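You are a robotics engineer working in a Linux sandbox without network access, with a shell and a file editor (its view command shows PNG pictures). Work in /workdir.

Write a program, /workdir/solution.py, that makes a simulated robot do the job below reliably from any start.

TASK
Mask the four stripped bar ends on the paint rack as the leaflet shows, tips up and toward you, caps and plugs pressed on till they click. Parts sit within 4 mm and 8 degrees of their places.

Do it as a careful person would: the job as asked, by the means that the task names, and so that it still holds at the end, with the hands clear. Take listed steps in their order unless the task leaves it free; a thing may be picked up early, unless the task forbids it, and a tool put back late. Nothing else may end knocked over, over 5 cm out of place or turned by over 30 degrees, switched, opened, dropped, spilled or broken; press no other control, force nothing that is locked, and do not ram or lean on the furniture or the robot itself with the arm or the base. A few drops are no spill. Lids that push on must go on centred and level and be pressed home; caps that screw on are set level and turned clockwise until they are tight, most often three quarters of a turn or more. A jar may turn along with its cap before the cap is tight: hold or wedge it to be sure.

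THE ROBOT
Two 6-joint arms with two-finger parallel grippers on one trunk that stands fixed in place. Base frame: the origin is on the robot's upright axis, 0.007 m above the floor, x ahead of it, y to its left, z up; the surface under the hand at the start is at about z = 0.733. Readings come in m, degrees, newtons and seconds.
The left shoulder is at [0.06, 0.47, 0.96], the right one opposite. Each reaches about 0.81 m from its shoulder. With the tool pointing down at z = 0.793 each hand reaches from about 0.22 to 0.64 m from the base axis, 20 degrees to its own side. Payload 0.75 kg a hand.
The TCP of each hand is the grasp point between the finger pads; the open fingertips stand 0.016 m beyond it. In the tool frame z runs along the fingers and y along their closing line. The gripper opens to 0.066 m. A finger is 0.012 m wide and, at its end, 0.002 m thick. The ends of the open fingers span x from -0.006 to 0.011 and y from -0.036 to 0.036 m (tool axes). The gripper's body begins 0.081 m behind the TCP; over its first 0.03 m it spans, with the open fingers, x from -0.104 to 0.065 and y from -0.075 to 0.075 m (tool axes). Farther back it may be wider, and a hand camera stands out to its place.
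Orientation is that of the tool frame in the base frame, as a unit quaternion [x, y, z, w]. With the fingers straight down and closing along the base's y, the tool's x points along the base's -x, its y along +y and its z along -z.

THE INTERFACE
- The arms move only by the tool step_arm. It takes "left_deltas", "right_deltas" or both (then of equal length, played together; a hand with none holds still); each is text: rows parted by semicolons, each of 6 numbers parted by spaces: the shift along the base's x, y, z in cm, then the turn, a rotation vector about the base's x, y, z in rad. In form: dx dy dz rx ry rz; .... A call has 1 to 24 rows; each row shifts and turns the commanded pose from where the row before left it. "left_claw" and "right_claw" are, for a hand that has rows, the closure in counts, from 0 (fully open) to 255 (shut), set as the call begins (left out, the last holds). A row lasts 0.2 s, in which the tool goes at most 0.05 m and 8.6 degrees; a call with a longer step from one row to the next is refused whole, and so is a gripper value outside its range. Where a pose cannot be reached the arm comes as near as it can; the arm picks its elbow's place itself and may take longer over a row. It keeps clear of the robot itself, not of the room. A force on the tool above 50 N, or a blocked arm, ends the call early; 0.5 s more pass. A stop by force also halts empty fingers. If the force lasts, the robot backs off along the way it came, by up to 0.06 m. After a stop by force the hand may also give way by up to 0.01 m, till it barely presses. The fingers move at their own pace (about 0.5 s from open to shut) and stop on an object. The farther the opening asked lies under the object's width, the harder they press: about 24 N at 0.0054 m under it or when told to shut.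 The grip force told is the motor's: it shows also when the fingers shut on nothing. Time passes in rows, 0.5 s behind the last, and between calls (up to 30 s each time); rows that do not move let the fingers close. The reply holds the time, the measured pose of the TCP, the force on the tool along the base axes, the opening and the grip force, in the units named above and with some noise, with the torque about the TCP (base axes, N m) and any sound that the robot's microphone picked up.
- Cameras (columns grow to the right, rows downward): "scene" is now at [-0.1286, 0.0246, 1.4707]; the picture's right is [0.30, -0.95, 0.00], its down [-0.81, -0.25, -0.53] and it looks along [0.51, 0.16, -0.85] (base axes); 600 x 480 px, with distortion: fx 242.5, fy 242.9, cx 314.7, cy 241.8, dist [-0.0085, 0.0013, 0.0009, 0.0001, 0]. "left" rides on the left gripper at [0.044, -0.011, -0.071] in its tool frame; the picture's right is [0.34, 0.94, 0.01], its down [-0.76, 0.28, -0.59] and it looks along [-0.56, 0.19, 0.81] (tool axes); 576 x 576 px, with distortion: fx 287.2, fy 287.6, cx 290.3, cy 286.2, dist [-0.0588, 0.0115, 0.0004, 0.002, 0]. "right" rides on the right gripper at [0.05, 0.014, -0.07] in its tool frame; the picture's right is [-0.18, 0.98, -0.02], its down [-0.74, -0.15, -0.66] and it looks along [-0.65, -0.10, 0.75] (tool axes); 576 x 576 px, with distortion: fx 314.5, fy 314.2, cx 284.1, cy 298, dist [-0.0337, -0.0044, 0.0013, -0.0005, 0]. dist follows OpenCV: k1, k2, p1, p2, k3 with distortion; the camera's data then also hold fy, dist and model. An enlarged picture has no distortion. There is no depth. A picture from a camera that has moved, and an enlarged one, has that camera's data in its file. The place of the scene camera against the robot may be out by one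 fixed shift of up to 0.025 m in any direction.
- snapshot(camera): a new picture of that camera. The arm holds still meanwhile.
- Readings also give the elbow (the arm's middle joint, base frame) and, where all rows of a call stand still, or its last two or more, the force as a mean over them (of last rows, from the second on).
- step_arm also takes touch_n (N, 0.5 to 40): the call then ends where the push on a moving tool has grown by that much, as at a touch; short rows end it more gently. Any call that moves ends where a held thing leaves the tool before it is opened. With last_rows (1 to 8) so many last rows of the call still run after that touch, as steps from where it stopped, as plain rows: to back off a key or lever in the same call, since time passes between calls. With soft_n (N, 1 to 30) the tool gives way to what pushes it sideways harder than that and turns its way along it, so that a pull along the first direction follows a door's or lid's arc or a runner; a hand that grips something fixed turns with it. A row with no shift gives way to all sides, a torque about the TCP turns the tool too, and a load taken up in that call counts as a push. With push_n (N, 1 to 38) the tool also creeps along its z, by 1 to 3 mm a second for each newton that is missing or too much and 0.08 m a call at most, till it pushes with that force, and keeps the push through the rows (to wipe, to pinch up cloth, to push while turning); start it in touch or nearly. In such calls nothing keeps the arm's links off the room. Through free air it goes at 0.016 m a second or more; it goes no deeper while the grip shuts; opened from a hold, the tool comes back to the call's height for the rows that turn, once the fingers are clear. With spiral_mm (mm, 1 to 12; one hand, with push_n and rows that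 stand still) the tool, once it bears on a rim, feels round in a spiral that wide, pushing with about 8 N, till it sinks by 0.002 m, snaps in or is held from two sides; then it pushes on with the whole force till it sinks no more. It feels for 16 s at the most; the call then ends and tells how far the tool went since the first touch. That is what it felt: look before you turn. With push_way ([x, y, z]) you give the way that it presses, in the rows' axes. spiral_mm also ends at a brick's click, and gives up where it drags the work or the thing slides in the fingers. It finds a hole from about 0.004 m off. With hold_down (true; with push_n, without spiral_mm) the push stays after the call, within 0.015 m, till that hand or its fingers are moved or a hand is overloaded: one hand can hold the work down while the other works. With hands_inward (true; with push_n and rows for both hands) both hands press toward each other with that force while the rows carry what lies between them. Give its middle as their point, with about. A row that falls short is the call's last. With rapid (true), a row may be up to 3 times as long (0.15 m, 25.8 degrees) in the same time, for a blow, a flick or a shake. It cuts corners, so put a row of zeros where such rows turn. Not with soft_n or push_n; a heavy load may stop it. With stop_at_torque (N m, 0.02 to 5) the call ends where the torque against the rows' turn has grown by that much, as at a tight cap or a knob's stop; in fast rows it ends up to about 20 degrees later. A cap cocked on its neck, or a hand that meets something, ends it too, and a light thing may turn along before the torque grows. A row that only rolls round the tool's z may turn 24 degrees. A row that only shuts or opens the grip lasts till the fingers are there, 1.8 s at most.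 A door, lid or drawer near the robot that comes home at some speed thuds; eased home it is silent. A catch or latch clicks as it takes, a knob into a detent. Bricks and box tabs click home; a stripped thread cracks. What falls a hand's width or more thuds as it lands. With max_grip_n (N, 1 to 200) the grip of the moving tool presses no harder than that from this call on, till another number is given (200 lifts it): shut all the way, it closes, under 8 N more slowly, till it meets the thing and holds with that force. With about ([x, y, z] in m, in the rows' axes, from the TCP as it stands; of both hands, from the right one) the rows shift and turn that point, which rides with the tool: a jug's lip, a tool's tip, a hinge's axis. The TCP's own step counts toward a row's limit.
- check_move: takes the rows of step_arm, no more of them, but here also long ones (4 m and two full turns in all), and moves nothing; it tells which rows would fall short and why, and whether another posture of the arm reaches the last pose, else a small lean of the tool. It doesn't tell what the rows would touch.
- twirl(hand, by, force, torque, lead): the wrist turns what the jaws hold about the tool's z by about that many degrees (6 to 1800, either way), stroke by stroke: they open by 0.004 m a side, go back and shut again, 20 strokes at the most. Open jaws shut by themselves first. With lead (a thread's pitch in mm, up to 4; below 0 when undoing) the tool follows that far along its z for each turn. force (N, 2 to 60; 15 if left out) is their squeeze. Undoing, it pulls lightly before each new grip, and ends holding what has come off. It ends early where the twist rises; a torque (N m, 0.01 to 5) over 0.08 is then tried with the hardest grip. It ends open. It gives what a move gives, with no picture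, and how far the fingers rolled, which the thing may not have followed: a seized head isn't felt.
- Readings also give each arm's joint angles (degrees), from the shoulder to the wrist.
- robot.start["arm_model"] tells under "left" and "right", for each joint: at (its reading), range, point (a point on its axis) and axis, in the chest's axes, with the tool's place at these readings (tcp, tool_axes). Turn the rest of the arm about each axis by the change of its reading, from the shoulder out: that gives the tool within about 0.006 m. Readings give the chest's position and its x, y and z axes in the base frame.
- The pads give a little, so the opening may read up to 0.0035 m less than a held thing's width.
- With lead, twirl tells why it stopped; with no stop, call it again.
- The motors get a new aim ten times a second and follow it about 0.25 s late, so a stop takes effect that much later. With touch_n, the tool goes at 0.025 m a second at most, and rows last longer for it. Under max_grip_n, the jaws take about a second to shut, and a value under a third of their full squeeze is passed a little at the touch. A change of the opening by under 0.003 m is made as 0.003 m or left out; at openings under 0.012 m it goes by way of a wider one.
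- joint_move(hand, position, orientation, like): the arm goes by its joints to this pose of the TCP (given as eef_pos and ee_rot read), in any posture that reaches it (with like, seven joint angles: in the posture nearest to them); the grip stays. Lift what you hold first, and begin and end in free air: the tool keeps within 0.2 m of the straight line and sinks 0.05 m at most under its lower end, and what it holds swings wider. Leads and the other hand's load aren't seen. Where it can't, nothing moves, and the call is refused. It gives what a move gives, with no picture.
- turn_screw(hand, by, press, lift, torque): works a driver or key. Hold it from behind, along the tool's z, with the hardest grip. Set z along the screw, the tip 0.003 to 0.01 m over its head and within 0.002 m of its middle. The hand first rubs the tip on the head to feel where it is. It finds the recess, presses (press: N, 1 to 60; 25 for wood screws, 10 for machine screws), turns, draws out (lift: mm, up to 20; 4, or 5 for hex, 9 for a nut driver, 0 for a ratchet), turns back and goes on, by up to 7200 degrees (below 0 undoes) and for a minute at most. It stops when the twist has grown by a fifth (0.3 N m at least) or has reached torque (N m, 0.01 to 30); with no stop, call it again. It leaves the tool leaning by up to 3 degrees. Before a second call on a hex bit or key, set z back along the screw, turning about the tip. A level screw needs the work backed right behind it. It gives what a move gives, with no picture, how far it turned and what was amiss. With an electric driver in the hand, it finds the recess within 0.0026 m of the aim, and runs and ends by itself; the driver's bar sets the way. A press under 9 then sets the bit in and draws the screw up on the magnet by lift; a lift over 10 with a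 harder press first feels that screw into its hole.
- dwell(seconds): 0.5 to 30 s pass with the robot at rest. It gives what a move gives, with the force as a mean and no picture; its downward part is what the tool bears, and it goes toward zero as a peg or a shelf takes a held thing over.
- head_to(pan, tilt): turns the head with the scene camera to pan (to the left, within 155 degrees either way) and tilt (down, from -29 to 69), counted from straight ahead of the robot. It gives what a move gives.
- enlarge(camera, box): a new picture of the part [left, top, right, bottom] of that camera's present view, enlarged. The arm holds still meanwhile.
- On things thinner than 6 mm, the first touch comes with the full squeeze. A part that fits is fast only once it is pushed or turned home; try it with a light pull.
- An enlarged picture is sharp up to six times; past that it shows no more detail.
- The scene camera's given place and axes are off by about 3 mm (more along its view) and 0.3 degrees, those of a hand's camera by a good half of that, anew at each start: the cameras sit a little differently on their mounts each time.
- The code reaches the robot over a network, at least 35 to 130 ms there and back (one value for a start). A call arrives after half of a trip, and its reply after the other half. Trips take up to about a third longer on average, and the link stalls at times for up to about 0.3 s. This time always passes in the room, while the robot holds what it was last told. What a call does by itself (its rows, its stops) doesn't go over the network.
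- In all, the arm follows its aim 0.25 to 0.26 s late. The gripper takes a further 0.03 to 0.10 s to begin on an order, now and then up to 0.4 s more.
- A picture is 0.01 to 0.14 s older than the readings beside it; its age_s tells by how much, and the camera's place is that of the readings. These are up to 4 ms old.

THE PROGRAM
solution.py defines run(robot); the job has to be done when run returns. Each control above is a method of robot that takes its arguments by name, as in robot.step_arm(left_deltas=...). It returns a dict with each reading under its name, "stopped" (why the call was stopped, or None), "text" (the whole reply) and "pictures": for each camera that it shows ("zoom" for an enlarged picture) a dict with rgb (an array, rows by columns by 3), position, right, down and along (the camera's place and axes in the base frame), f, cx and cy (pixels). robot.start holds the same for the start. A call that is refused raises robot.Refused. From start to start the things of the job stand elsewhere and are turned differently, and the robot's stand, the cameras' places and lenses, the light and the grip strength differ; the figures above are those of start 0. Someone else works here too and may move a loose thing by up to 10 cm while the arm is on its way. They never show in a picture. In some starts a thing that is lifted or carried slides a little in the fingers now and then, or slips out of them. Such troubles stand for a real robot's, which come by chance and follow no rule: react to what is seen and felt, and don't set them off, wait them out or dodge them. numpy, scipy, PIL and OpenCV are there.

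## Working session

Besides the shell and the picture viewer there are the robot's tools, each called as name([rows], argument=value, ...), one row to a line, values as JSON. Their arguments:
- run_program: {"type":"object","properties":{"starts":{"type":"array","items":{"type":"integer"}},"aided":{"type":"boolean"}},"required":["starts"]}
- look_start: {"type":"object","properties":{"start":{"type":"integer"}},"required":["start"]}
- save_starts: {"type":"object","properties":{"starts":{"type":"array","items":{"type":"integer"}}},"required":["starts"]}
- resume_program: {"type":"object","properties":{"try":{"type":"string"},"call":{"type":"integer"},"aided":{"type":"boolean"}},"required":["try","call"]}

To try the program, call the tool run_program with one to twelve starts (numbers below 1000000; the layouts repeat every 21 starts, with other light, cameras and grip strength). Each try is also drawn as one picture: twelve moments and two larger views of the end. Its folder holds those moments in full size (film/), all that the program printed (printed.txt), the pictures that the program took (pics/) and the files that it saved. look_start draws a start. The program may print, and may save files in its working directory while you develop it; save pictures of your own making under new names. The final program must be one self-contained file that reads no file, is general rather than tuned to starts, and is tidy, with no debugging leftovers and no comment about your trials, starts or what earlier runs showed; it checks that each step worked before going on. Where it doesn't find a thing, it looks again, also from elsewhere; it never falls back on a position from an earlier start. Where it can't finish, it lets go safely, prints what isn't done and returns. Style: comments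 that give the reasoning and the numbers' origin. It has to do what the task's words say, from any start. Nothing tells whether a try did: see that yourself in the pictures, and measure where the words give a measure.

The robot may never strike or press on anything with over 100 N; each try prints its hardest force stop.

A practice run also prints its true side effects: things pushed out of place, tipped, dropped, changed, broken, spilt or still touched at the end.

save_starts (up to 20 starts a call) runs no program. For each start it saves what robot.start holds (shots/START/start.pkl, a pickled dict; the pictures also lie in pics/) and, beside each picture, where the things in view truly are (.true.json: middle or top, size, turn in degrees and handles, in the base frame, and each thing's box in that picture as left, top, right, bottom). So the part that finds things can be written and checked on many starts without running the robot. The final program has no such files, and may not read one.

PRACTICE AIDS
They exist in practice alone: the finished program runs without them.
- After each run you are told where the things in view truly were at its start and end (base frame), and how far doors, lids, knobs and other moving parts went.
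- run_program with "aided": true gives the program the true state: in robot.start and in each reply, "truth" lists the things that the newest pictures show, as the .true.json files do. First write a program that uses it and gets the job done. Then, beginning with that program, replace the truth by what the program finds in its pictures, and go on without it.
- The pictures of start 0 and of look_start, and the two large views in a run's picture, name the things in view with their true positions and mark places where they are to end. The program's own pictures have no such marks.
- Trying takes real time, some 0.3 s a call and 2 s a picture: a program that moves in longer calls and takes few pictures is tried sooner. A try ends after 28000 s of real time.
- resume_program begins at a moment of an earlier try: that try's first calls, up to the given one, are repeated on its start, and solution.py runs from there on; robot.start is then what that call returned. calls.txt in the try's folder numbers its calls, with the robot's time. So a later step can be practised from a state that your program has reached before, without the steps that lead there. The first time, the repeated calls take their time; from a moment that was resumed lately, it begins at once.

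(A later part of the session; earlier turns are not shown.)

```bash
cd /workdir && cat src/d_picture.py src/e_world.py
```

```text
# ---------------------------------------------------------------- pictures

def edge_field(image):
    """Direction of the colour edge at each pixel, as (cos, sin) of twice its normal's angle.

    The length saturates toward 1 from about 2.5 grey levels a pixel, a few times the grain,
    so that faint and strong edges count alike and clutter averages out to zero.
    """
    smooth = cv2.GaussianBlur(image.astype(np.float32), (0, 0), .8)
    gx = cv2.Sobel(smooth, -1, 1, 0, scale=1 / 8)
    gy = cv2.Sobel(smooth, -1, 0, 1, scale=1 / 8)
    xx, yy, xy = (cv2.transform(g, np.ones((1, 3))) for g in (gx * gx, gy * gy, gx * gy))
    norm = xx + yy + 3 * 2.5 ** 2
    return (xx - yy) / norm, 2 * xy / norm


def sample(image, pixels):
    """Image values at pixel positions of any shape (..., 2)."""
    grid = pixels.reshape(len(pixels), -1, 2).astype(np.float32)
    values = cv2.remap(image, grid, None, cv2.INTER_LINEAR, borderMode=cv2.BORDER_REPLICATE)
    return values.reshape(pixels.shape[:-1] + image.shape[2:])


def peaks(scores, floor, apart):
    """Local maxima above floor as (score, column, row), best first."""
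    top = cv2.dilate(scores, np.ones((2 * apart + 1,) * 2))
    rows, columns = np.nonzero((scores >= top) & (scores > floor))
    return sorted(zip(scores[rows, columns], columns, rows), reverse=True)


def told_pose(data):
    """A camera's pose as the robot tells it (x right, y down, z along the view)."""
    u, _, vt = np.linalg.svd(np.c_[data["right"], data["down"], data["along"]])
    return frame(data["position"], u @ vt)


class Picture:
    """An undistorted picture. Poses in here are a shape's pose in the camera's frame,
    with lengths divided by the things' common scale, which one picture cannot tell."""

    def __init__(self, camera, data):
        self.camera = camera
        self.rgb = np.ascontiguousarray(data["rgb"], np.uint8)
        self.smooth = cv2.GaussianBlur(self.rgb, (0, 0), .8)
        self.f = data["f"]
        self.centre = np.array([data["cx"], data["cy"]]) - .5  # counted from the first pixel's middle
        self.size = np.array(self.rgb.shape[1::-1])
        self.told = told_pose(data)
        self.covers = []  # what may hide things: owner, corners in the picture, test of points

    def project(self, points):
        return self.f * points[..., :2] / np.maximum(points[..., 2:], 1e-3) + self.centre

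    def inside(self, pixels, border=4):
        return ((pixels > border) & (pixels < self.size - 1 - border)).all(-1)

    def shows(self, points, owner=None):
        """Which points (camera's frame) are in the picture and hidden by no other thing."""
        pixels = self.project(points)
        shown = self.inside(pixels) & (points[:, 2] > .01)
        for other, low, high, hides in self.covers:
            near = shown & ((pixels > low) & (pixels < high)).all(1)
            if other is not owner and near.any():
                shown[near] = ~hides(points[near])
        return shown

    def outline(self, shape, pose, owner=None):
        """Visible edge points (shape's frame), their pixels and their normals in the picture."""
        points, tangents = shape.outline(inverse(pose)[:3, 3])
        placed = apply(pose, points)
        shown = self.shows(placed, owner)
        pixels = self.project(placed[shown])
        run = unit(self.project(placed[shown] + 1e-4 * tangents[shown] @ pose[:3, :3].T) - pixels)
        return points[shown], pixels, run[:, ::-1] * [1, -1]

    def shift_scores(self, pixels, normals, reach, pixels_per_mm):
        """How well an outline agrees with the picture's edges for each shift up to `reach` pixels.

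        Works at 2 pixels a mm at most, where the models' small errors don't matter.
        Returns the scores and the size of their cells in pixels.
        """
        step = max(1.0, pixels_per_mm / 2)
        cells = int(reach / step) + 1
        origin = pixels.min(0) - (cells + 4) * step
        at = np.round((pixels - origin) / step).astype(int)
        source = self.rgb if step < 2 else cv2.blur(self.rgb, (int(step) | 1,) * 2)
        patch = cv2.warpAffine(source, np.c_[np.eye(2) * step, origin], tuple(map(int, at.max(0) + cells + 5)),
                               flags=cv2.INTER_LINEAR | cv2.WARP_INVERSE_MAP, borderMode=cv2.BORDER_REPLICATE)
        cos, sin = edge_field(patch)
        scores = np.zeros((2 * cells + 1,) * 2, np.float32)
        for (u, v), (nx, ny) in zip(at.tolist(), normals.tolist()):
            window = slice(v - cells, v + cells + 1), slice(u - cells, u + cells + 1)
            scores += (nx * nx - ny * ny) * cos[window] + 2 * nx * ny * sin[window]
        return scores / len(at), step

    def nearest_edges(self, pixels, normals, reach, width):
        """Offset along each normal to the likeliest edge within reach, and that edge's clearness (0..1)."""
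        offsets = np.arange(-int(reach) - 2, int(reach) + 3.0)
        along = np.linspace(-width, width, 5)[:, None] * (normals[:, None, None, ::-1] * [1, -1])
        strip = sample(self.smooth, pixels[:, None, None] + offsets[:, None, None] * normals[:, None, None] + along)
        profile = strip.mean(2)
        slope = np.linalg.norm(profile[:, 2:] - profile[:, :-2], axis=2) / 2
        before, here, after = slope[:, :-2], slope[:, 1:-1], slope[:, 2:]
        offsets = offsets[2:-2]
        merit = ((here >= before) & (here > after)) * np.sqrt(here) * np.exp(-(offsets / reach) ** 2)
        pick = np.arange(len(pixels)), merit.argmax(1)
        before, here, after = before[pick], here[pick], after[pick]
        fraction = np.clip((after - before) / np.maximum(4 * here - 2 * before - 2 * after, 1e-6), -.5, .5)
        return offsets[pick[1]] + fraction, (merit[pick] > 0) * here ** 2 / (here ** 2 + 2.5 ** 2)

    def fit(self, shape, pose, freedom, owner=None):
        """Pull a nearly right pose onto the picture's edges; freedom is the covariance of its twist."""
        total = np.zeros(6)
        for slack in (2.2, 1.6, 1.2, 1.0, 1.0):
            points, pixels, normals = self.outline(shape, pose, owner)
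            if len(points) < 12:
                return None
            placed = apply(pose, points)
            per_mm = self.f * MM / placed[:, 2].mean()
            # Edges scatter by about 0.4 pixels, and the models are good to about 0.1 mm.
            sigma = np.hypot(.4, .1 * per_mm)
            offset, clear = self.nearest_edges(pixels, normals, 3.5 * sigma * slack, max(1.0, per_mm))
            pull = np.c_[normals * self.f, -(normals * (pixels - self.centre)).sum(1)] / placed[:, 2:]
            A = np.c_[pull, np.cross(placed - pose[:3, 3], pull)] / sigma
            offset /= sigma
            step = np.zeros(6)
            for soft in (3.0, 2.0, 1.5):
                weight = clear / (1 + ((offset - A @ step) / (soft * slack)) ** 2) ** 2
                information = A.T @ (A * weight[:, None])
                step = np.linalg.solve(np.eye(6) + freedom @ information, freedom @ A.T @ (weight * offset) - total)
            total += step
            pose = nudged(pose, step)
        left = offset - A @ step
        quality = np.mean(clear * np.exp(-(left / 1.5) ** 2 / 2))
        return Sighting(pose, information, A.T @ (weight * left), quality, len(points), placed.mean(0))

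    def best_fit(self, shape, poses, reach, freedom, owner=None, tries=3):
        """The best fit from several rough poses, each of which may be off by `reach` across the view."""
        starts = []
        for pose in poses:
            points, pixels, normals = self.outline(shape, pose, owner)
            if len(points) >= 20:
                depth = apply(pose, points)[:, 2].mean()
                scores, step = self.shift_scores(pixels, normals, reach * self.f / depth, MM * self.f / depth)
                _, score, _, cell = cv2.minMaxLoc(scores)
                shift = (np.array(cell) - len(scores) // 2) * step * depth / self.f
                starts.append((score * len(points) ** .25, shifted(pose, np.r_[shift, 0])))
        starts.sort(key=lambda start: -start[0])
        fits = [self.fit(shape, pose, freedom, owner) for _, pose in starts[:tries]]
        return max(filter(None, fits), key=lambda fit: fit.merit, default=None)


class Sighting:
    """A shape's fitted pose in one picture, with how firmly the picture holds each direction."""

    def __init__(self, pose, information, pull, quality, count, middle):
        self.pose = pose
        self.quality = quality                 # the share of its outline that lies on edges
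        self.merit = quality * count ** .25  # the same, with a longer outline counting for more
        # Shading and blur shift all edges of an outline together, which no number of points
        # averages out: about 0.1 mm across the view, 0.7 % in distance and 0.5 degrees.
        bias = spread(.1, .5)
        bias[:3, :3] += np.outer(middle, middle) * .007 ** 2 + np.eye(3) * (middle @ middle) * 2e-4 ** 2
        carry = lever(pose[:3, 3] - middle)
        damping = np.linalg.inv(np.eye(6) + information @ carry @ bias @ carry.T)
        information = damping @ information
        self.root = np.linalg.cholesky((information + information.T) / 2 + np.eye(6)).T
        self.rest = np.linalg.solve(self.root.T, damping @ pull)

    def misfit(self, pose):
        """How far a pose is from what was seen, in standard deviations (6 numbers)."""
        return self.rest - self.root @ twist_between(self.pose, pose)


# ---------------------------------------------------------------- what is known

class Thing:
    def __init__(self, kind, slot):
        self.kind, self.shape, self.slot = kind, SHAPES[kind], slot
        self.turn = np.eye(3)  # the orientation that its slot's small turn is counted from
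        self.hand = None       # the side that holds it; its slot is then in that tool's frame
        self.seat = None       # the number of the pin that it is mounted over
        self.home = False      # seen to be all the way on, and heard to click if it does
        self.known = False


class World:
    """One Kalman filter over the arms' and cameras' errors and the poses of all things.

    The true tool lies degrees away from its reading, but nearly all of that is a fixed offset of
    each joint, which pictures of known things reveal. The rest, the "wobble", is remembered only
    as long as the hand stays near the same place.
    """
    OFFSETS = {"left": slice(0, 6), "right": slice(6, 12)}
    WOBBLE = {"left": slice(12, 18), "right": slice(18, 24)}
    MOUNT = {"left": slice(24, 30), "right": slice(30, 36), "scene": slice(36, 42)}
    TABLE, SCALE = 42, 43
    WOBBLE_SPREAD = spread(.5, .12)

    def __init__(self, start):
        kinds = ["rack", "holder"] + 4 * list(ORDER)
        self.things = [Thing(kind, slice(44 + 6 * i, 50 + 6 * i)) for i, kind in enumerate(kinds)]
        self.rack, self.holder = self.things[:2]
        self.joints, self.opening, self.last_look = {}, {}, {}
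        self.read(start)
        self.mounts = {side: inverse(arm_pose(side, self.joints[side])[0]) @ told_pose(start["pictures"][side])
                       for side in SIDES}  # each hand camera's pose in its tool's frame, as told
        self.x = np.zeros(44 + 6 * len(kinds))
        self.x[[self.TABLE, self.SCALE]] = .74, 1.01
        self.P = np.zeros((len(self.x),) * 2)
        # The spreads are a little wider than the errors that the robot's description names.
        for side in SIDES:
            self.loosen(self.OFFSETS[side], np.diag(np.array([.8, .5, .5, 2.5, 1.5, 2]) * DEG) ** 2)
            self.loosen(self.WOBBLE[side], self.WOBBLE_SPREAD)
            self.loosen(self.MOUNT[side], spread(1.6, .2))
        self.loosen(self.MOUNT["scene"], spread(14, 1.2))
        self.P[self.TABLE, self.TABLE], self.P[self.SCALE, self.SCALE] = .012 ** 2, .06 ** 2

    @property
    def table(self):
        return self.x[self.TABLE]

    @property
    def scale(self):
        return self.x[self.SCALE]

    def known(self, kind=None):
        return [thing for thing in self.things if thing.known and kind in (None, thing.kind)]

    def missing(self, kind):
        return [thing for thing in self.things if thing.kind == kind and not thing.known]

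    def held(self, side):
        return next((thing for thing in self.known() if thing.hand == side), None)

    def read(self, reply):
        for side in SIDES:
            self.joints[side], self.opening[side] = read_joints(reply, side), reply[side + "_grip_width"]

    def loosen(self, slot, covariance):
        self.P[slot, slot] += covariance

    # Each of the next four returns a pose and its twist per entry of the state.

    def tool(self, side):
        T, per_joint = arm_pose(side, self.joints[side] + self.x[self.OFFSETS[side]])
        J = np.zeros((6, len(self.x)))
        J[:, self.OFFSETS[side]], J[:, self.WOBBLE[side]] = per_joint, np.eye(6)
        return nudged(T, self.x[self.WOBBLE[side]]), J

    def _carried(self, side, local, slot):
        tool, J = self.tool(side) if side else (np.eye(4), np.zeros((6, len(self.x))))
        T = tool @ nudged(local, self.x[slot])
        J = lever(T[:3, 3] - tool[:3, 3]) @ J
        J[:, slot] = both(tool)
        return T, J

    def camera(self, picture):
        name = picture.camera
        if name == "scene":
            return self._carried(None, picture.told, self.MOUNT[name])
        return self._carried(name, self.mounts[name], self.MOUNT[name])

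    def locate(self, thing):
        return self._carried(thing.hand, frame(R=thing.turn), thing.slot)

    def pose(self, thing):
        return self.locate(thing)[0]

    def skin(self, shape, pose):
        return apply(pose, shape.skin * self.scale)

    def _relative(self, viewer, thing):
        (A, JA), (B, JB) = viewer, self.locate(thing)
        return inverse(A) @ B, both(A.T) @ (JB - lever(B[:3, 3] - A[:3, 3]) @ JA)

    def expected(self, picture, thing):
        """The thing's pose as the picture should show it, and its twist per entry of the state."""
        T, J = self._relative(self.camera(picture), thing)
        T[:3, 3] /= self.scale
        J[:3, self.SCALE] -= T[:3, 3]
        J[:3] /= self.scale
        return T, J

    def to_picture(self, picture, pose):
        T = inverse(self.camera(picture)[0]) @ pose
        return frame(T[:3, 3] / self.scale, T[:3, :3])

    def from_picture(self, picture, pose):
        return self.camera(picture)[0] @ frame(pose[:3, 3] * self.scale, pose[:3, :3])

    def mounted(self, kind, number):
        return next((thing for thing in self.known(kind) if thing.seat == number), None)

    def loose(self, kind):
        return [thing for thing in self.known(kind) if thing.seat is None]

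    def open_seats(self, kind):
        return [number for number in range(4) if not self.mounted(kind, number)]

    def seat_on(self, kind, number):
        """What a part is mounted on, and its pose in that thing's frame (unscaled)."""
        if kind == "spindle":
            return self.rack, frame((pin_foot(number) + (PIN_HEIGHT - TRAVEL[kind]) * EZ) * MM)
        if kind == "plug":
            home = on_bend(BEND) + (TIP_LENGTH - STEM) * TIP_AXIS
            return self.mounted("bar", number), frame(home * MM, rot(EY * (np.pi / 2 - BEND)))
        return self.mounted("spindle", number), frame(EZ * (SPINDLE_HEIGHT - TRAVEL[kind]) * MM, rot(EZ * np.pi))

    def seat(self, kind, number):
        """A part's pose when it is home. What isn't mounted yet is taken to be in its place."""
        base, local = self.seat_on(kind, number)
        under = self.pose(base) if base else self.seat("bar" if kind == "plug" else "spindle", number)
        pose = under @ frame(local[:3, 3] * self.scale, local[:3, :3])
        # A bar end is square to the rack, whichever way its spindle is turned.
        return spun(pose, self.pose(self.rack) @ local) if kind == "bar" else pose

    def proud(self, thing):
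        """How far a mounted part is short of home."""
        return (inverse(self.seat(thing.kind, thing.seat)) @ self.pose(thing))[2, 3]

    def skew(self, bar):
        """The angle by which a mounted bar end is off square."""
        return heading((inverse(self.seat("bar", bar.seat)) @ self.pose(bar))[:3, 0])

    def _put(self, thing, pose, J, noise, hand=None):
        """Forget where the thing was. J tells what its new pose depends on."""
        linked = J @ self.P
        self.P[thing.slot], self.P[:, thing.slot] = linked, linked.T
        self.P[thing.slot, thing.slot] = linked @ J.T + noise
        self.x[thing.slot] = np.r_[pose[:3, 3], 0, 0, 0]
        thing.turn, thing.hand, thing.seat, thing.home, thing.known = pose[:3, :3].copy(), hand, None, False, True

    def put_on_table(self, thing, pose, doubt=30.0, lies_flat=True):
        J = np.zeros((6, len(self.x)))
        J[2, self.TABLE] = 1
        lift, tilt = (.2, .3) if lies_flat else (3, 6)
        self._put(thing, pose, J, spread([doubt, doubt, lift], [tilt, tilt, 3]))

    def put_on(self, thing, base, local, noise):
        """The thing sits on another, at `local` (unscaled) in that one's frame."""
        T, J = self.locate(base)
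        arm = T[:3, :3] @ local[:3, 3]
        J = lever(arm * self.scale) @ J
        J[:3, self.SCALE] += arm
        self._put(thing, frame(T[:3, 3] + arm * self.scale, (T @ local)[:3, :3]), J, noise)

    def put_in_hand(self, thing, side, held, noise):
        """The pads centre and square the thing; along them it stays where it was seen."""
        J = self._relative(self.tool(side), thing)[1]
        self._put(thing, held, J * np.array([1, 0, 1, 0, 1, 0])[:, None], noise, side)

    def put_on_seat(self, thing, number, proud=0.0):
        """The part is on its seat, about that far short of home. All these fits have some play."""
        base, local = self.seat_on(thing.kind, number)
        local = spun(local, inverse(self.pose(base)) @ self.pose(thing)) @ frame(EZ * proud / self.scale)
        turn = both(self.pose(base) @ local)
        self.put_on(thing, base, local, turn @ spread([.4, .4, 1.5], [1.5, 1.5, 3]) @ turn.T)
        thing.seat = number

    def swing(self, number, angle):
        """What is mounted over a pin was turned about it."""
        pivot = self.seat("bar", number)
        for thing in self.known():
            if thing.seat == number:
                pose = pivot @ frame(R=rot(EZ * angle)) @ inverse(pivot) @ self.pose(thing)
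                self.x[thing.slot], thing.turn = np.r_[pose[:3, 3], 0, 0, 0], pose[:3, :3]

    def jostle(self, number):
        """What is mounted over a pin was touched: it may have rocked in its play and swung round."""
        pivot = self.seat("bar", number)[:3, 3]
        J = np.zeros((len(self.x), 6))
        for thing in self.known():
            if thing.seat == number:
                J[thing.slot] = lever(self.pose(thing)[:3, 3] - pivot)
                self.loosen(thing.slot, spread(.3, .7))
        self.P += J @ spread(.3, [.8, .8, 3]) @ J.T

    def prepare(self, picture):
        """Let the wobble fade by the way gone since the last picture, and note what hides what."""
        side, picture.covers = picture.camera, []
        if side != "scene":
            way = twist_between(self.last_look.get(side, np.eye(4)), picture.told)
            keep = np.exp(-np.linalg.norm(way / np.repeat([.15, 30 * DEG], 3)) - .02)
            self.last_look[side], slot = picture.told, self.WOBBLE[side]
            self.x[slot] *= keep
            self.P[slot] *= keep
            self.P[:, slot] *= keep
            self.loosen(slot, (1 - keep ** 2) * self.WOBBLE_SPREAD)
            mount, opening = nudged(self.mounts[side], self.x[self.MOUNT[side]]), self.opening[side]
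            picture.covers.append((side, 0, picture.size,
                                   lambda points: behind_fingers(opening, mount[:3, 3], apply(mount, points))))
        for thing in self.known():
            self.add_cover(picture, thing)

    def add_cover(self, picture, thing):
        pose = self.expected(picture, thing)[0]
        pixels, back = picture.project(apply(pose, thing.shape.skin[::5])), inverse(pose)
        if picture.inside(pixels).any():
            picture.covers.append((thing, pixels.min(0) - 8, pixels.max(0) + 8,
                                   lambda points: thing.shape.hides(back[:3, 3], apply(back, points))))

    def absorb(self, picture, sightings):
        """Update the state from {thing: sighting}; returns those that agree with all the rest."""
        if not sightings:
            return {}
        before = self.x.copy()
        weights = np.ones(len(sightings))
        for _ in range(4):
            rows = [(sighting, *self.expected(picture, thing)) for thing, sighting in sightings.items()]
            H = np.vstack([sighting.root @ J for sighting, _, J in rows])
            misfit = np.concatenate([sighting.misfit(T) for sighting, T, _ in rows]) + H @ (self.x - before)
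            HP = H @ self.P
            gain = np.linalg.solve(HP @ H.T + np.diag(np.repeat(1 / weights, 6)), HP).T
            self.x = before + gain @ misfit
            squares = ((misfit - H @ (self.x - before)).reshape(-1, 6) ** 2).sum(1)
            weights = 1 / (1 + (squares / 25) ** 2)
        self.P -= gain @ HP
        self.P = (self.P + self.P.T) / 2
        return {thing: sighting for (thing, sighting), square in zip(sightings.items(), squares) if square < 80}

    def preview(self, side, q):
        """How the bearings of the things that a hand would see from these joint angles depend on the state."""
        now, self.joints[side] = self.joints[side], q
        camera, mount = self._carried(side, self.mounts[side], self.MOUNT[side]), self.mounts[side]
        self.joints[side] = now
        things = self.known()
        places = apply(inverse(camera[0]), np.array([self.x[thing.slot][:3] for thing in things]))
        shown = ((places[:, 2] < .38) & (abs(places[:, :2]).max(1) < .75 * places[:, 2])
                 & ~behind_fingers(self.opening[side], mount[:3, 3], apply(mount, places)))
        return np.vstack([np.zeros((0, len(self.x)))] + [
            np.c_[np.eye(2), -places[i, :2] / places[i, 2]] @ self._relative(camera, things[i])[1][:3] / places[i, 2]
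            for i in np.flatnonzero(shown)])

    def observe(self, picture, things, at_least=1):
        """Look for things where they are expected and learn from them; returns {thing: sighting}.

        While the camera's pose is vague only the small, round things match, and it takes several
        to be sure of them. They settle it, and a second round gets the long ones.
        """
        matched = self.match(picture, things)
        seen = self.absorb(picture, matched if len(matched) >= at_least else {})
        if seen:
            seen.update(self.absorb(picture, self.match(picture, [t for t in things if t not in seen])))
        return seen

    def sight(self, picture, thing, poses, reach):
        """The best fit to a thing that is near one of these poses, if it is a convincing one."""
        poses = [self.to_picture(picture, pose) for pose in poses]
        sighting = picture.best_fit(thing.shape, poses, reach, spread(2, 3), thing, tries=4)
        return sighting if sighting and sighting.quality > .36 else None

    def in_view(self, picture, thing):
        """The thing's expected outline, if enough of it shows to know it by."""
        pose = self.expected(picture, thing)[0]
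        if any(cover[0] is thing for cover in picture.covers) and picture.f * MM > .65 * pose[2, 3]:
            outline = picture.outline(thing.shape, pose, thing)
            if len(outline[0]) >= max(22, .1 * len(thing.shape.edges)):
                return outline
        return None

    def match(self, picture, things):
        entries, options, rows, noise = [], [], [], []
        for thing in things:
            outline = self.in_view(picture, thing)
            if outline is None:
                continue
            (points, pixels, normals), (pose, J) = outline, self.expected(picture, thing)
            middle = apply(pose, points).mean(0)
            per_m = picture.f / middle[2]
            row = per_m * np.c_[np.eye(2), -middle[:2] / middle[2]] @ (lever(middle - pose[:3, 3]) @ J)[:3]
            reach = 3.5 * np.sqrt(np.diag(row @ self.P @ row.T).max()) + 2 * MM * per_m
            scores, step = picture.shift_scores(pixels, normals, min(reach, 90), MM * per_m)
            found = np.array(peaks(scores, .2, 2)[:6])
            if len(found):
                # A true outline scores 0.4 to 0.9 and clutter up to about 0.25.
                worth = 30 * (found[:, 0] - .15) * min(1, len(points) / 70) ** .5
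                options.append(np.c_[worth, (found[:, 1:] - len(scores) // 2) * step])
                noise.append(np.linalg.inv(normals.T @ normals / len(normals) + .01 * np.eye(2)) * step ** 2)
                entries.append((thing, pose, J, per_m))
                rows.append(row)
        if not entries:
            return {}
        H = np.vstack(rows)
        S = H @ self.P @ H.T + block_diag(*noise)
        shifts = consistent_shifts(options, S, noise)
        if not shifts:
            return {}
        used = np.ravel([(2 * i, 2 * i + 1) for i in shifts])
        gain = np.linalg.solve(S[np.ix_(used, used)], H[used] @ self.P).T
        change, P = gain @ np.concatenate(list(shifts.values())), self.P - gain @ H[used] @ self.P
        sightings = {}
        for i, shift in shifts.items():
            thing, pose, J, per_m = entries[i]
            start = shifted(nudged(pose, J @ change), np.r_[shift - rows[i] @ change, 0] / per_m)
            sighting = picture.fit(thing.shape, start, 2 * J @ P @ J.T + spread(.5, .7), thing)
            if sighting and sighting.quality > .33:
                sightings[thing] = sighting
        return sightings


def consistent_shifts(options, S, noise):
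    """Choose at most one shift per thing, so that together they are likeliest.

    options holds rows (worth, du, dv) for each thing, S the joint covariance of all shifts.
    Each of the best rows is tried as a seed and then grown by whatever fits it best.
    """
    def grow(seed):
        mean, cov, chosen, total, offers = np.zeros(len(S)), S, {}, 0.0, seed
        while offers:
            gains = []
            for i, rows in offers.items():
                pair = slice(2 * i, 2 * i + 2)
                off, own = rows[:, 1:] - mean[pair], cov[pair, pair]
                gain = rows[:, 0] - (np.sum(off @ np.linalg.inv(own) * off, 1)
                                     + np.log(np.linalg.det(own) / np.linalg.det(noise[i]))) / 2
                gains.append((gain.max(), i, gain.argmax()))
            gain, i, row = max(gains)
            if gain < 0:
                break
            pair, total, chosen[i] = slice(2 * i, 2 * i + 2), total + gain, offers[i][row, 1:]
            share = cov[:, pair] @ np.linalg.inv(cov[pair, pair])
            mean, cov = mean + share @ (chosen[i] - mean[pair]), cov - share @ cov[pair]
            offers = {j: rows for j, rows in enumerate(options) if j not in chosen}
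        return total, chosen

    seeds = sorted(((row[0], i, j) for i, rows in enumerate(options) for j, row in enumerate(rows)), reverse=True)
    return max((grow({i: options[i][j:j + 1]}) for _, i, j in seeds[:8]), key=lambda result: result[0])[1]
```

```bash
cd /workdir && cat src/g_plan.py
```

```text
# ---------------------------------------------------------------- planning

class Clutter:
    """All that is on the table besides the job's things, as an upper bound on its height."""
    CELL = 4  # mm

    def __init__(self, world, picture):
        view = TopView(world, picture)
        size = (view.SIZE[1] // self.CELL, view.SIZE[0] // self.CELL)
        light = np.log(cv2.resize(view.rgb, size, interpolation=cv2.INTER_AREA) + 8.0)
        covered = cv2.erode(cv2.resize(view.covered, size), np.ones((3, 3))) > 0
        # Most of the middle is bare table. Shadows dim it, but hardly change its tint.
        light -= np.median(light[35:110, 60:-60].reshape(-1, 3), 0)
        brightness = light.mean(2)
        bare = (np.linalg.norm(light - brightness[..., None], axis=2) < .1) & (brightness > -.8) & (brightness < .5)
        ours = np.zeros(bare.shape, np.uint8)
        for thing in world.known():
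            pixels = view.pixels(world.skin(thing.shape, world.pose(thing))) / self.CELL
            ours[tuple(np.clip(pixels, 0, np.subtract(size, 1)).astype(int).T[::-1])] = 1
        bare = np.uint8(bare & covered) | cv2.dilate(ours, np.ones((7, 7)))
        self.bare = cv2.morphologyEx(cv2.morphologyEx(bare, cv2.MORPH_CLOSE, np.ones((3, 3))),
                                     cv2.MORPH_OPEN, np.ones((3, 3)))
        # Nothing stands before the table's near edge. Elsewhere a thing can be only as tall
        # as the column over its place shows no bare table behind it.
        taken = np.uint8((self.bare == 0) & (np.maximum.accumulate(self.bare, 0) > 0) & covered)
        nadir = (view.eye[:2] - view.CORNER)[::-1] / MM / self.CELL
        column, self.height = taken.copy(), np.zeros(bare.shape, np.float32)
        for height in np.arange(.01, .3, .01):
            self.height[column > 0] = height
            zoom = view.magnification(height)
            column &= cv2.warpAffine(taken, np.c_[np.eye(2) * zoom, nadir * (1 - zoom)], size,
                                     flags=cv2.INTER_NEAREST | cv2.WARP_INVERSE_MAP, borderValue=1)
        self.height = cv2.dilate(self.height, np.ones((5, 5)))

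    def cells(self, points):
        cells = (points[:, :2] - TopView.CORNER) / MM / self.CELL
        return tuple(np.clip(cells, 0, np.subtract(self.bare.shape, 1)).astype(int).T)


def hull_points(corners, spacing):
    """Points about that far apart all over the convex hull of the corners."""
    points = []
    for a, b, c in corners[ConvexHull(corners).simplices]:
        u, v = np.meshgrid(*(steps(0, 1, spacing / 2 / np.linalg.norm(edge)) for edge in (b - a, c - a)))
        inside = u + v <= 1
        points.append(a + np.outer(u[inside], b - a) + np.outer(v[inside], c - a))
    points = np.vstack([corners] + points)
    return points[np.unique(np.round(points / spacing), axis=0, return_index=True)[1]]


def box_points(box, spacing):
    return hull_points(np.array([(x, y, z) for x in box[0] for y in box[1] for z in box[2]]), spacing)


FINGER_POINTS = hull_points(FINGER_CORNERS, 7 * MM)
BODY_POINTS = np.vstack([box_points(box, 14 * MM) for box in HAND_BOXES])
CAMERA_POINTS = box_points(MM * np.array([(-16, 15), (-11, 11), (-24, 4)]), 8 * MM)  # round its lens


def body_points(world, side):
    return np.vstack([BODY_POINTS, CAMERA_POINTS + world.mounts[side][:3, 3]])


def finger_points(opening):
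    finger = FINGER_POINTS + EY * opening / 2
    return np.vstack([finger, finger * [1, -1, 1]])


# For each kind, in mm: the width where it is gripped, and the heights between which the fingertips stay.
WIDTH = {"spindle": 21.1, "collar": 6.0, "bar": 21.6, "cap": 32.1, "plug": 21.7}
GRIP_BAND = {"spindle": (38, 62), "collar": (3.3, 5.3), "cap": (4, 12), "plug": (STEM + 3, 23)}
PAD = np.array([3.5, 0, 10]) * MM  # the middle of the pads' ends in the tool frame
TIP_CORNERS = np.array([[-2.5, 0, 15.7], [10, 0, 15.7]]) * MM
PLAY = 5 * MM                      # each open finger's distance from the part
HOVER = 45 * MM                    # the fingers are clear of any part this far back from its grip

# Ways to have the fingers at a part: its poses in the tool frame (n x 4 x 4), their costs, the opening.
Ways = namedtuple("Ways", "held costs opening")


def tool_turn(pitch, spin=0, roll=0):
    return rot(EX * roll * DEG) @ rot(EZ * spin * DEG) @ rot(EY * (180 - pitch) * DEG)


def round_grasps(kind, scale):
    """The pads close across the body, and the tool leans by a pitch about their line.

    The rack lies beyond the reach of an upright tool, so parts are taken at the lean they go on
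    with. The steep pitches are for parts that lie on their side or their top.
    """
    low, high = np.array(GRIP_BAND[kind]) * scale * MM
    for pitch, shallow in product(range(-56, 57, 8), (0, 1)):  # a shallow grip helps where room is short
        R = tool_turn(pitch)
        height = low + shallow * .45 * (high - low) - ((TIP_CORNERS - PAD) @ R[2]).min()
        grip, cost = np.array([shallow * pitch / 24 * MM, 0, height]), .6 * (pitch / 45) ** 2 + shallow
        if kind == "collar":
            # The rubber ring is taken by its wall, to stay round. Only a fingertip's lower corner reaches it.
            back = (R @ [6 * MM * np.clip(pitch / 45, -1, 1), 0, 5.7 * MM])[0]
            yield from ((grip + (-back, wall * scale * MM, 0), R, cost) for wall in (-13, 13))
        else:
            yield grip, R, cost
    for pitch, sign in product((72, 90, 108, 124, 132), () if kind == "collar" else (1, -1)):
        R = tool_turn(pitch * sign)
        yield EZ * (high - ((TIP_CORNERS - PAD) @ R[2]).max() if pitch > 120 else (low + high) / 2), R, 1


def bar_grasps(scale):
    """The pads close across the level tube, best at the centre of gravity, 50 mm from the ring's axis."""
    for x, spin, roll, pitch in product((36, 50, 62), (0, 180), range(-32, 33, 8), range(-48, 49, 8)):
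        R, up = tool_turn(pitch, spin, roll), rot(EX * roll * DEG)[:, 2]
        grip = np.array([x, 0, TUBE_HEIGHT]) * scale * MM
        # The lower fingertip has to clear the table, and both have to reach past the tube's middle.
        lowest = grip[2] + ((TIP_CORNERS - PAD) @ R[2]).min() - abs(R[2, 1]) * (TUBE_RADIUS * scale * MM + PLAY + 2 * MM)
        rise = max(0, 3 * MM - lowest) / up[2]
        past = -((TIP_CORNERS - PAD) @ R.T @ up).min() - rise
        if past > 2 * MM:
            # At a steep pitch the bar's own tip blocks the camera.
            yield grip + up * rise, R, (.4 * (roll / 20) ** 2 + (max(abs(pitch) - 25, 0) / 15) ** 2
                                        + .6 * (x != 50) + max(0, 2 - past / (2.5 * MM)))


def grasps(kind, scale):
    grips, turns, costs = zip(*(bar_grasps(scale) if kind == "bar" else round_grasps(kind, scale)))
    held = [inverse(frame(grip - R @ PAD, R)) for grip, R in zip(grips, turns)]
    return Ways(np.array(held), np.array(costs), WIDTH[kind] * scale * MM + 2 * PLAY)


def presses(kind, scale):
    """The fingertips' outer corners bear on a part's top: on its middle, or astride the spindle in a ring."""
    top = EZ * scale * MM * dict(zip(ORDER, (SPINDLE_HEIGHT, COLLAR_HEIGHT, RING_HEIGHT, CAP_HEIGHT, PLUG_HEIGHT)))[kind]
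    pitches = np.arange(16, 57, 8)
    held = [inverse(frame(top - R @ TIP_CORNERS[1], R)) for R in map(tool_turn, pitches)]
    return Ways(np.array(held), (pitches / 35) ** 2, (26 * scale if kind in ("collar", "bar") else 6) * MM)


def posture_cost(q, spare=1):
    """Keeps away from a stretched elbow and a straight wrist, where small moves go badly."""
    elbow, wrist = q[..., 2] / DEG, abs(q[..., 4]) / DEG
    cost = ((np.maximum(60 - elbow, 0) / 18) ** 2 + (np.maximum(elbow - 140, 0) / 15) ** 2
            + (np.maximum(30 - wrist, 0) / 15) ** 2 + .1 * q[..., 3] ** 2 + .05 * q[..., 5] ** 2)
    margin = spare * np.array([8, 1, 8, 8, 8, 8]) * DEG
    fine = ((q > JOINT_LOW + margin) & (q < JOINT_HIGH - margin)).all(-1) & (elbow > 22 + 6 * spare) & (wrist > 5 + 5 * spare)
    return np.where(fine, cost, np.inf)


class Room:
    """What the hand has to keep clear of: the table, the clutter, the things and the parts planned as (kind, seat)."""

    def __init__(self, world, clutter, without=(), planned=()):
        self.world, self.clutter = world, clutter
        bodies = [(thing.shape, world.pose(thing)) for thing in world.known() if thing not in without and not thing.hand]
        bodies += [(SHAPES[kind], world.seat(kind, number)) for kind, number in planned]
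        self.points = np.vstack([world.skin(shape, pose) for shape, pose in bodies])
        self.tree = cKDTree(self.points, balanced_tree=False, compact_nodes=True)
        self.top = self.points[:, 2].max()

    def gaps(self, points):
        """Each point's distance from the table and the things, up to 25 mm."""
        gaps = np.minimum(points[:, 2] - self.world.table, .025)
        low = points[:, 2] < self.top + .025
        gaps[low] = np.minimum(gaps[low], self.tree.query(points[low], distance_upper_bound=.025)[0])
        return gaps

    def in_clutter(self, points):
        """How deep the points reach under the clutter's greatest possible height."""
        height = self.clutter.height[self.clutter.cells(points)]
        return (height - (points[:, 2] - self.world.table))[height > 0].max(initial=0)

    def hand_cost(self, side, tool, opening, way_out):
        """What it costs to have the open hand there and along its way out."""
        hand = np.vstack([finger_points(opening), body_points(self.world, side)])
        tips = np.tile(hand[:, 2] > -25 * MM, 3)
        points = np.vstack([apply(tool, hand) + way_out * part for part in (0, .35, 1)])
        gaps = self.gaps(points)
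        # The fingertips are placed to about 1 mm; the rest is known and modelled less well.
        tip_gap, other_gap, depth = gaps[tips].min() - 1.2 * MM, gaps[~tips].min() - 4 * MM, self.in_clutter(points)
        if min(tip_gap, other_gap) < 0:
            return np.inf
        return np.exp(-tip_gap / (1.5 * MM)) + 3 * np.exp(-other_gap / (4 * MM)) + (depth > 0) * (3 + depth / .01)


def way_up(tools):
    """From a grip to where the hand hovers: as straight up as it can while the part is between the pads."""
    closing = tools[..., :3, 1]
    return unit(EZ - closing * closing[..., 2:]) * HOVER


def way_off(world, kind, seat):
    """From a seat back to where the part hangs 18 mm clear of it."""
    return seat[:3, 2] * (TRAVEL[kind] * world.scale + 18) * MM


def let_go_at(world, kind):
    """How far short of home a part is let go. A collar has a finger in it, and slides down by itself."""
    return (TRAVEL[kind] * world.scale - 3.5) * MM if kind == "collar" else 0


class Station:
    """All the ways in which one arm could be at a part in one pose: costs per way and spin.

    The clearance of a way is worked out only when it looks the best one.
    """
    GUESS = .5  # what the clearance costs where there is fair room

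    def __init__(self, room, side, planner, pose, way_out):
        self.room, self.side, self.opening = room, side, planner.ways.opening
        self.poses = pose @ planner.spins
        self.tools = self.poses @ np.linalg.inv(planner.ways.held)[:, None]
        self.ways_out = way_up(self.tools) if way_out is None else way_out + np.zeros(self.tools.shape[:2] + (3,))
        back = self.tools.copy()
        back[..., :3, 3] += self.ways_out
        q = arm_joints(side, self.tools)
        q_back = arm_joints(side, back, q[..., 3])
        self.cost = (posture_cost(q) + posture_cost(q_back)) / 2 + self.GUESS
        # The wrist must not swing through its straight position on the way, nor the tool point upward.
        self.cost[(abs(q - q_back).max(-1) > 50 * DEG) | (q[..., 4] * q_back[..., 4] < 0) | (back[..., 2, 2] > 0)] = np.inf
        self.checked = ~np.isfinite(self.cost)

    def check(self, way):
        """Work out the clearance of this way's best spin; False if that was done before."""
        entry = way, self.cost[way].argmin()
        if self.checked[entry]:
            return False
        cost = self.room.hand_cost(self.side, self.tools[entry], self.opening, self.ways_out[entry])
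        self.cost[entry] += max(cost - self.GUESS, 0)
        self.checked[entry] = True
        return True

    def pose(self, way):
        return self.poses[self.cost[way].argmin()]


# One carry: the part's pose in the tool, and its poses (with the spin that suits the arm) at both ends.
Carry = namedtuple("Carry", "cost side held start end")
NO_CARRY = Carry(np.inf, None, None, None, None)


class Planner:
    """Finds carries for the parts of one kind."""

    def __init__(self, world, kind, ways, sides=SIDES):
        self.kind, self.ways, self.sides = kind, ways, sides
        self.spins = np.array([frame(R=rot(EZ * spin * DEG)) for spin in ([0] if kind == "bar" else range(0, 360, 6))])
        own = cKDTree(SHAPES[kind].skin * world.scale)
        self.costs = [ways.costs + np.where([
            own.query(apply(inverse(held), body_points(world, side)), distance_upper_bound=.006)[0].min() < 1
            for held in ways.held], np.inf, 0) for side in sides]

    def stations(self, room, pose, way_out=None):
        return [Station(room, side, self, pose, way_out) for side in self.sides]

    def seat_stations(self, room, number):
        world = room.world
        seat = world.seat(self.kind, number)
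        # The last 3 mm of a collar's way are left out, as its inner finger comes down on the spindle.
        early = seat[:3, 2] * (let_go_at(world, self.kind) + 3 * MM * (self.kind == "collar"))
        return self.stations(room, shifted(seat, early), way_off(world, self.kind, seat) - early)

    def totals(self, *stops):
        return np.array([costs + sum(station.cost.min(1) for station in stations)
                         for costs, *stations in zip(self.costs, *stops)])

    def carry(self, *stops):
        """The cheapest arm and way that serve one or two stops, each given by its stations."""
        while True:
            totals = self.totals(*stops)
            arm, way = np.unravel_index(totals.argmin(), totals.shape)
            if not np.isfinite(totals[arm, way]):
                return NO_CARRY
            if not any(stop[arm].check(way) for stop in stops):
                return Carry(totals[arm, way], self.sides[arm], self.ways.held[way],
                             stops[0][arm].pose(way), stops[-1][arm].pose(way))

    def spots(self, room, poses):
        """Free places on the table for these resting poses, as (cost of the crowding, stations)."""
        world, clutter = room.world, room.clutter
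        free = clutter.bare.copy()
        free[clutter.cells(room.points)] = 0
        space = cv2.distanceTransform(free, cv2.DIST_L2, 5) * clutter.CELL * MM
        places = np.array(list(product(np.arange(.25, .56, .01), np.arange(-.42, .43, .01), [world.table])))
        for pose in poses:
            footprint = world.skin(SHAPES[self.kind], pose)[::25]
            gaps = space[clutter.cells((places[:, None] + footprint).reshape(-1, 3))].reshape(len(places), -1).min(1)
            while gaps.max() > .012:  # the roomiest place, then the roomiest that is well away from it
                place = places[gaps.argmax()]
                yield 3 * np.exp(-gaps.max() / .025), self.stations(room, shifted(pose, place))
                gaps[np.linalg.norm(places - place, axis=1) < .025 * len(poses) ** .5] = 0

    def to_table(self, room, poses, starts=None, ends=None):
        """The best carry from `starts` to a free spot. Its cost includes that of going on to `ends`."""
        starts, ends = ([stations] if stations else [] for stations in (starts, ends))
        hopes = [(crowding + self.totals(*starts, spot).min() + self.totals(spot, *ends).min(), crowding, spot)
                 for crowding, spot in self.spots(room, poses)]
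        best = NO_CARRY
        for tried, (hope, crowding, spot) in enumerate(sorted(hopes, key=lambda entry: entry[0])):
            if hope >= best.cost or tried >= (15 if best.side else 60):
                break
            first = self.carry(*starts, spot)
            cost = first.cost + crowding + (self.carry(spot, *ends).cost if first.side else 0)
            if cost < best.cost:
                best = first._replace(cost=cost)
        return best


def upright_poses(kind):
    return [standing(kind, np.zeros(3), yaw * DEG) for yaw in (range(90, 271, 30) if kind == "bar" else [0])]


class Schedule:
    """Decides which part goes where next."""
    DETOUR = 2.0  # what setting a part down and taking it anew costs beyond the two carries

    def __init__(self, world, clutter):
        self.world, self.clutter = world, clutter
        self.planners = {kind: Planner(world, kind, grasps(kind, world.scale)) for kind in ORDER}

    def room(self, without=(), done=()):
        """The room without some things, and with all seats of some kinds filled."""
        return Room(self.world, self.clutter, without, [(kind, n) for kind in done for n in self.world.open_seats(kind)])

    def relay(self, part, starts, ends):
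        return self.planners[part.kind].to_table(self.room([part], ORDER), upright_poses(part.kind), starts, ends)

    def rescue(self, kind):
        """A part that those of this kind will shut in once they are mounted, and its carry to a free spot."""
        world, stage = self.world, ORDER.index(kind)
        for later, planner in list(self.planners.items())[stage:]:
            gone = [thing for other in ORDER[:ORDER.index(later) + 1] for thing in world.loose(other)]
            then = self.room(gone, [kind])
            parts = sorted(world.loose(later), key=lambda part: world.pose(part)[1, 3])
            for part, number in zip(parts, world.open_seats(later)):
                cost = planner.carry(planner.stations(then, world.pose(part))).cost
                if cost > 3.5 and (later != kind or len(parts) > 1):
                    starts = planner.stations(self.room([part]), world.pose(part))
                    if planner.carry(starts).cost < cost - 1.5:
                        yield part, starts, number

    def next_carry(self, kind):
        """The part to move next, its carry, and the seat that it goes to (None: to the table)."""
        world, planner, hurry = self.world, self.planners[kind], {}
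        for part, starts, number in self.rescue(kind):
            hurry[part] = 10
            if part.kind != kind:
                room = self.room([part], ORDER[:ORDER.index(part.kind)])
                carry = self.relay(part, starts, self.planners[part.kind].seat_stations(room, number))
                if carry.side:
                    return part, carry, None
        parts, numbers = world.loose(kind), world.open_seats(kind)
        room = self.room()
        starts = {part: planner.stations(self.room([part]), world.pose(part)) for part in parts}
        ends = {number: planner.seat_stations(room, number) for number in numbers}
        for number in numbers:  # a seat that its neighbours will crowd comes first
            last = Room(world, self.clutter, parts, [(kind, other) for other in numbers if other != number])
            hurry[number] = (min(planner.carry(planner.seat_stations(last, number)).cost, 20)
                             - min(planner.carry(ends[number]).cost, 20))
        direct = {(part, number): planner.carry(starts[part], ends[number]) for part in parts for number in numbers}
        pairs = min((list(zip(parts, order)) for order in permutations(numbers)),
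                    key=lambda pairs: sum(min(direct[pair].cost, 9) for pair in pairs))
        pairs.sort(key=lambda pair: .1 * min(direct[pair].cost, 9) - hurry.get(pair[0], 0) - hurry[pair[1]])
        for part, number in pairs + list(direct):
            carry = direct[part, number]
            if carry.cost > 6:
                relay = self.relay(part, starts[part], ends[number])
                if relay.cost + self.DETOUR < carry.cost:
                    return part, relay, None
            if carry.side:
                return part, carry, number
        raise Mishap("there is no way to carry a %s to its place" % kind)


def raised(side, q, lift):
    """The joints that put the tool this much higher, drawn in where the arm would get too straight."""
    tool = shifted(arm_pose(side, q)[0], EZ * lift)
    wrist = tool[:3, 3] - HAND * tool[:3, 2] - SHOULDERS[side]
    reach = max(.58, np.linalg.norm(wrist - EZ * lift))
    beyond = max(0, np.hypot(*wrist[:2]) - np.sqrt(reach ** 2 - wrist[2] ** 2))
    return arm_joints(side, shifted(tool, -beyond * unit(wrist * [1, 1, 0])), q[3])


def joint_line(a, b):
    """Rows from a to b (without a), each at most about 4 cm at the tool and 7 degrees in a joint."""
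    n = int(max(abs(b - a)[:3].max() * .6 / .04, abs(b - a).max() / (7 * DEG))) + 1
    return list(np.linspace(a, b, n + 1)[1:])


def route(room, side, start, goal, hand):
    """Joint rows from start to goal that arch over all in the way; hand holds its points and its load's."""
    def tightest(rows):
        points = np.vstack([apply(arm_pose(side, q)[0], hand) for q in rows])
        return room.gaps(points).min() - room.in_clutter(points)

    wanted = min(.02, tightest([start, goal]) - 2 * MM)
    best = -np.inf, None
    heights = [arm_pose(side, q)[0][2, 3] for q in (start, goal)]
    for level in [min(heights)] + list(max(heights) + np.arange(0, .16, .03)):
        corners = [raised(side, q, level - height) for q, height in zip((start, goal), heights) if level > height + .005]
        corners = [start] + corners + [goal]
        rows = np.array([start] + [q for a, b in zip(corners, corners[1:]) for q in joint_line(a, b)])
        gap = tightest(np.vstack([rows, (rows[1:] + rows[:-1]) / 2]))
        if gap > best[0] and (best[1] is None or ((rows > JOINT_LOW) & (rows < JOINT_HIGH)).all()):
            best = gap, eased(rows)[1:]
        if best[0] >= wanted:
            break
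    return best[1]
```

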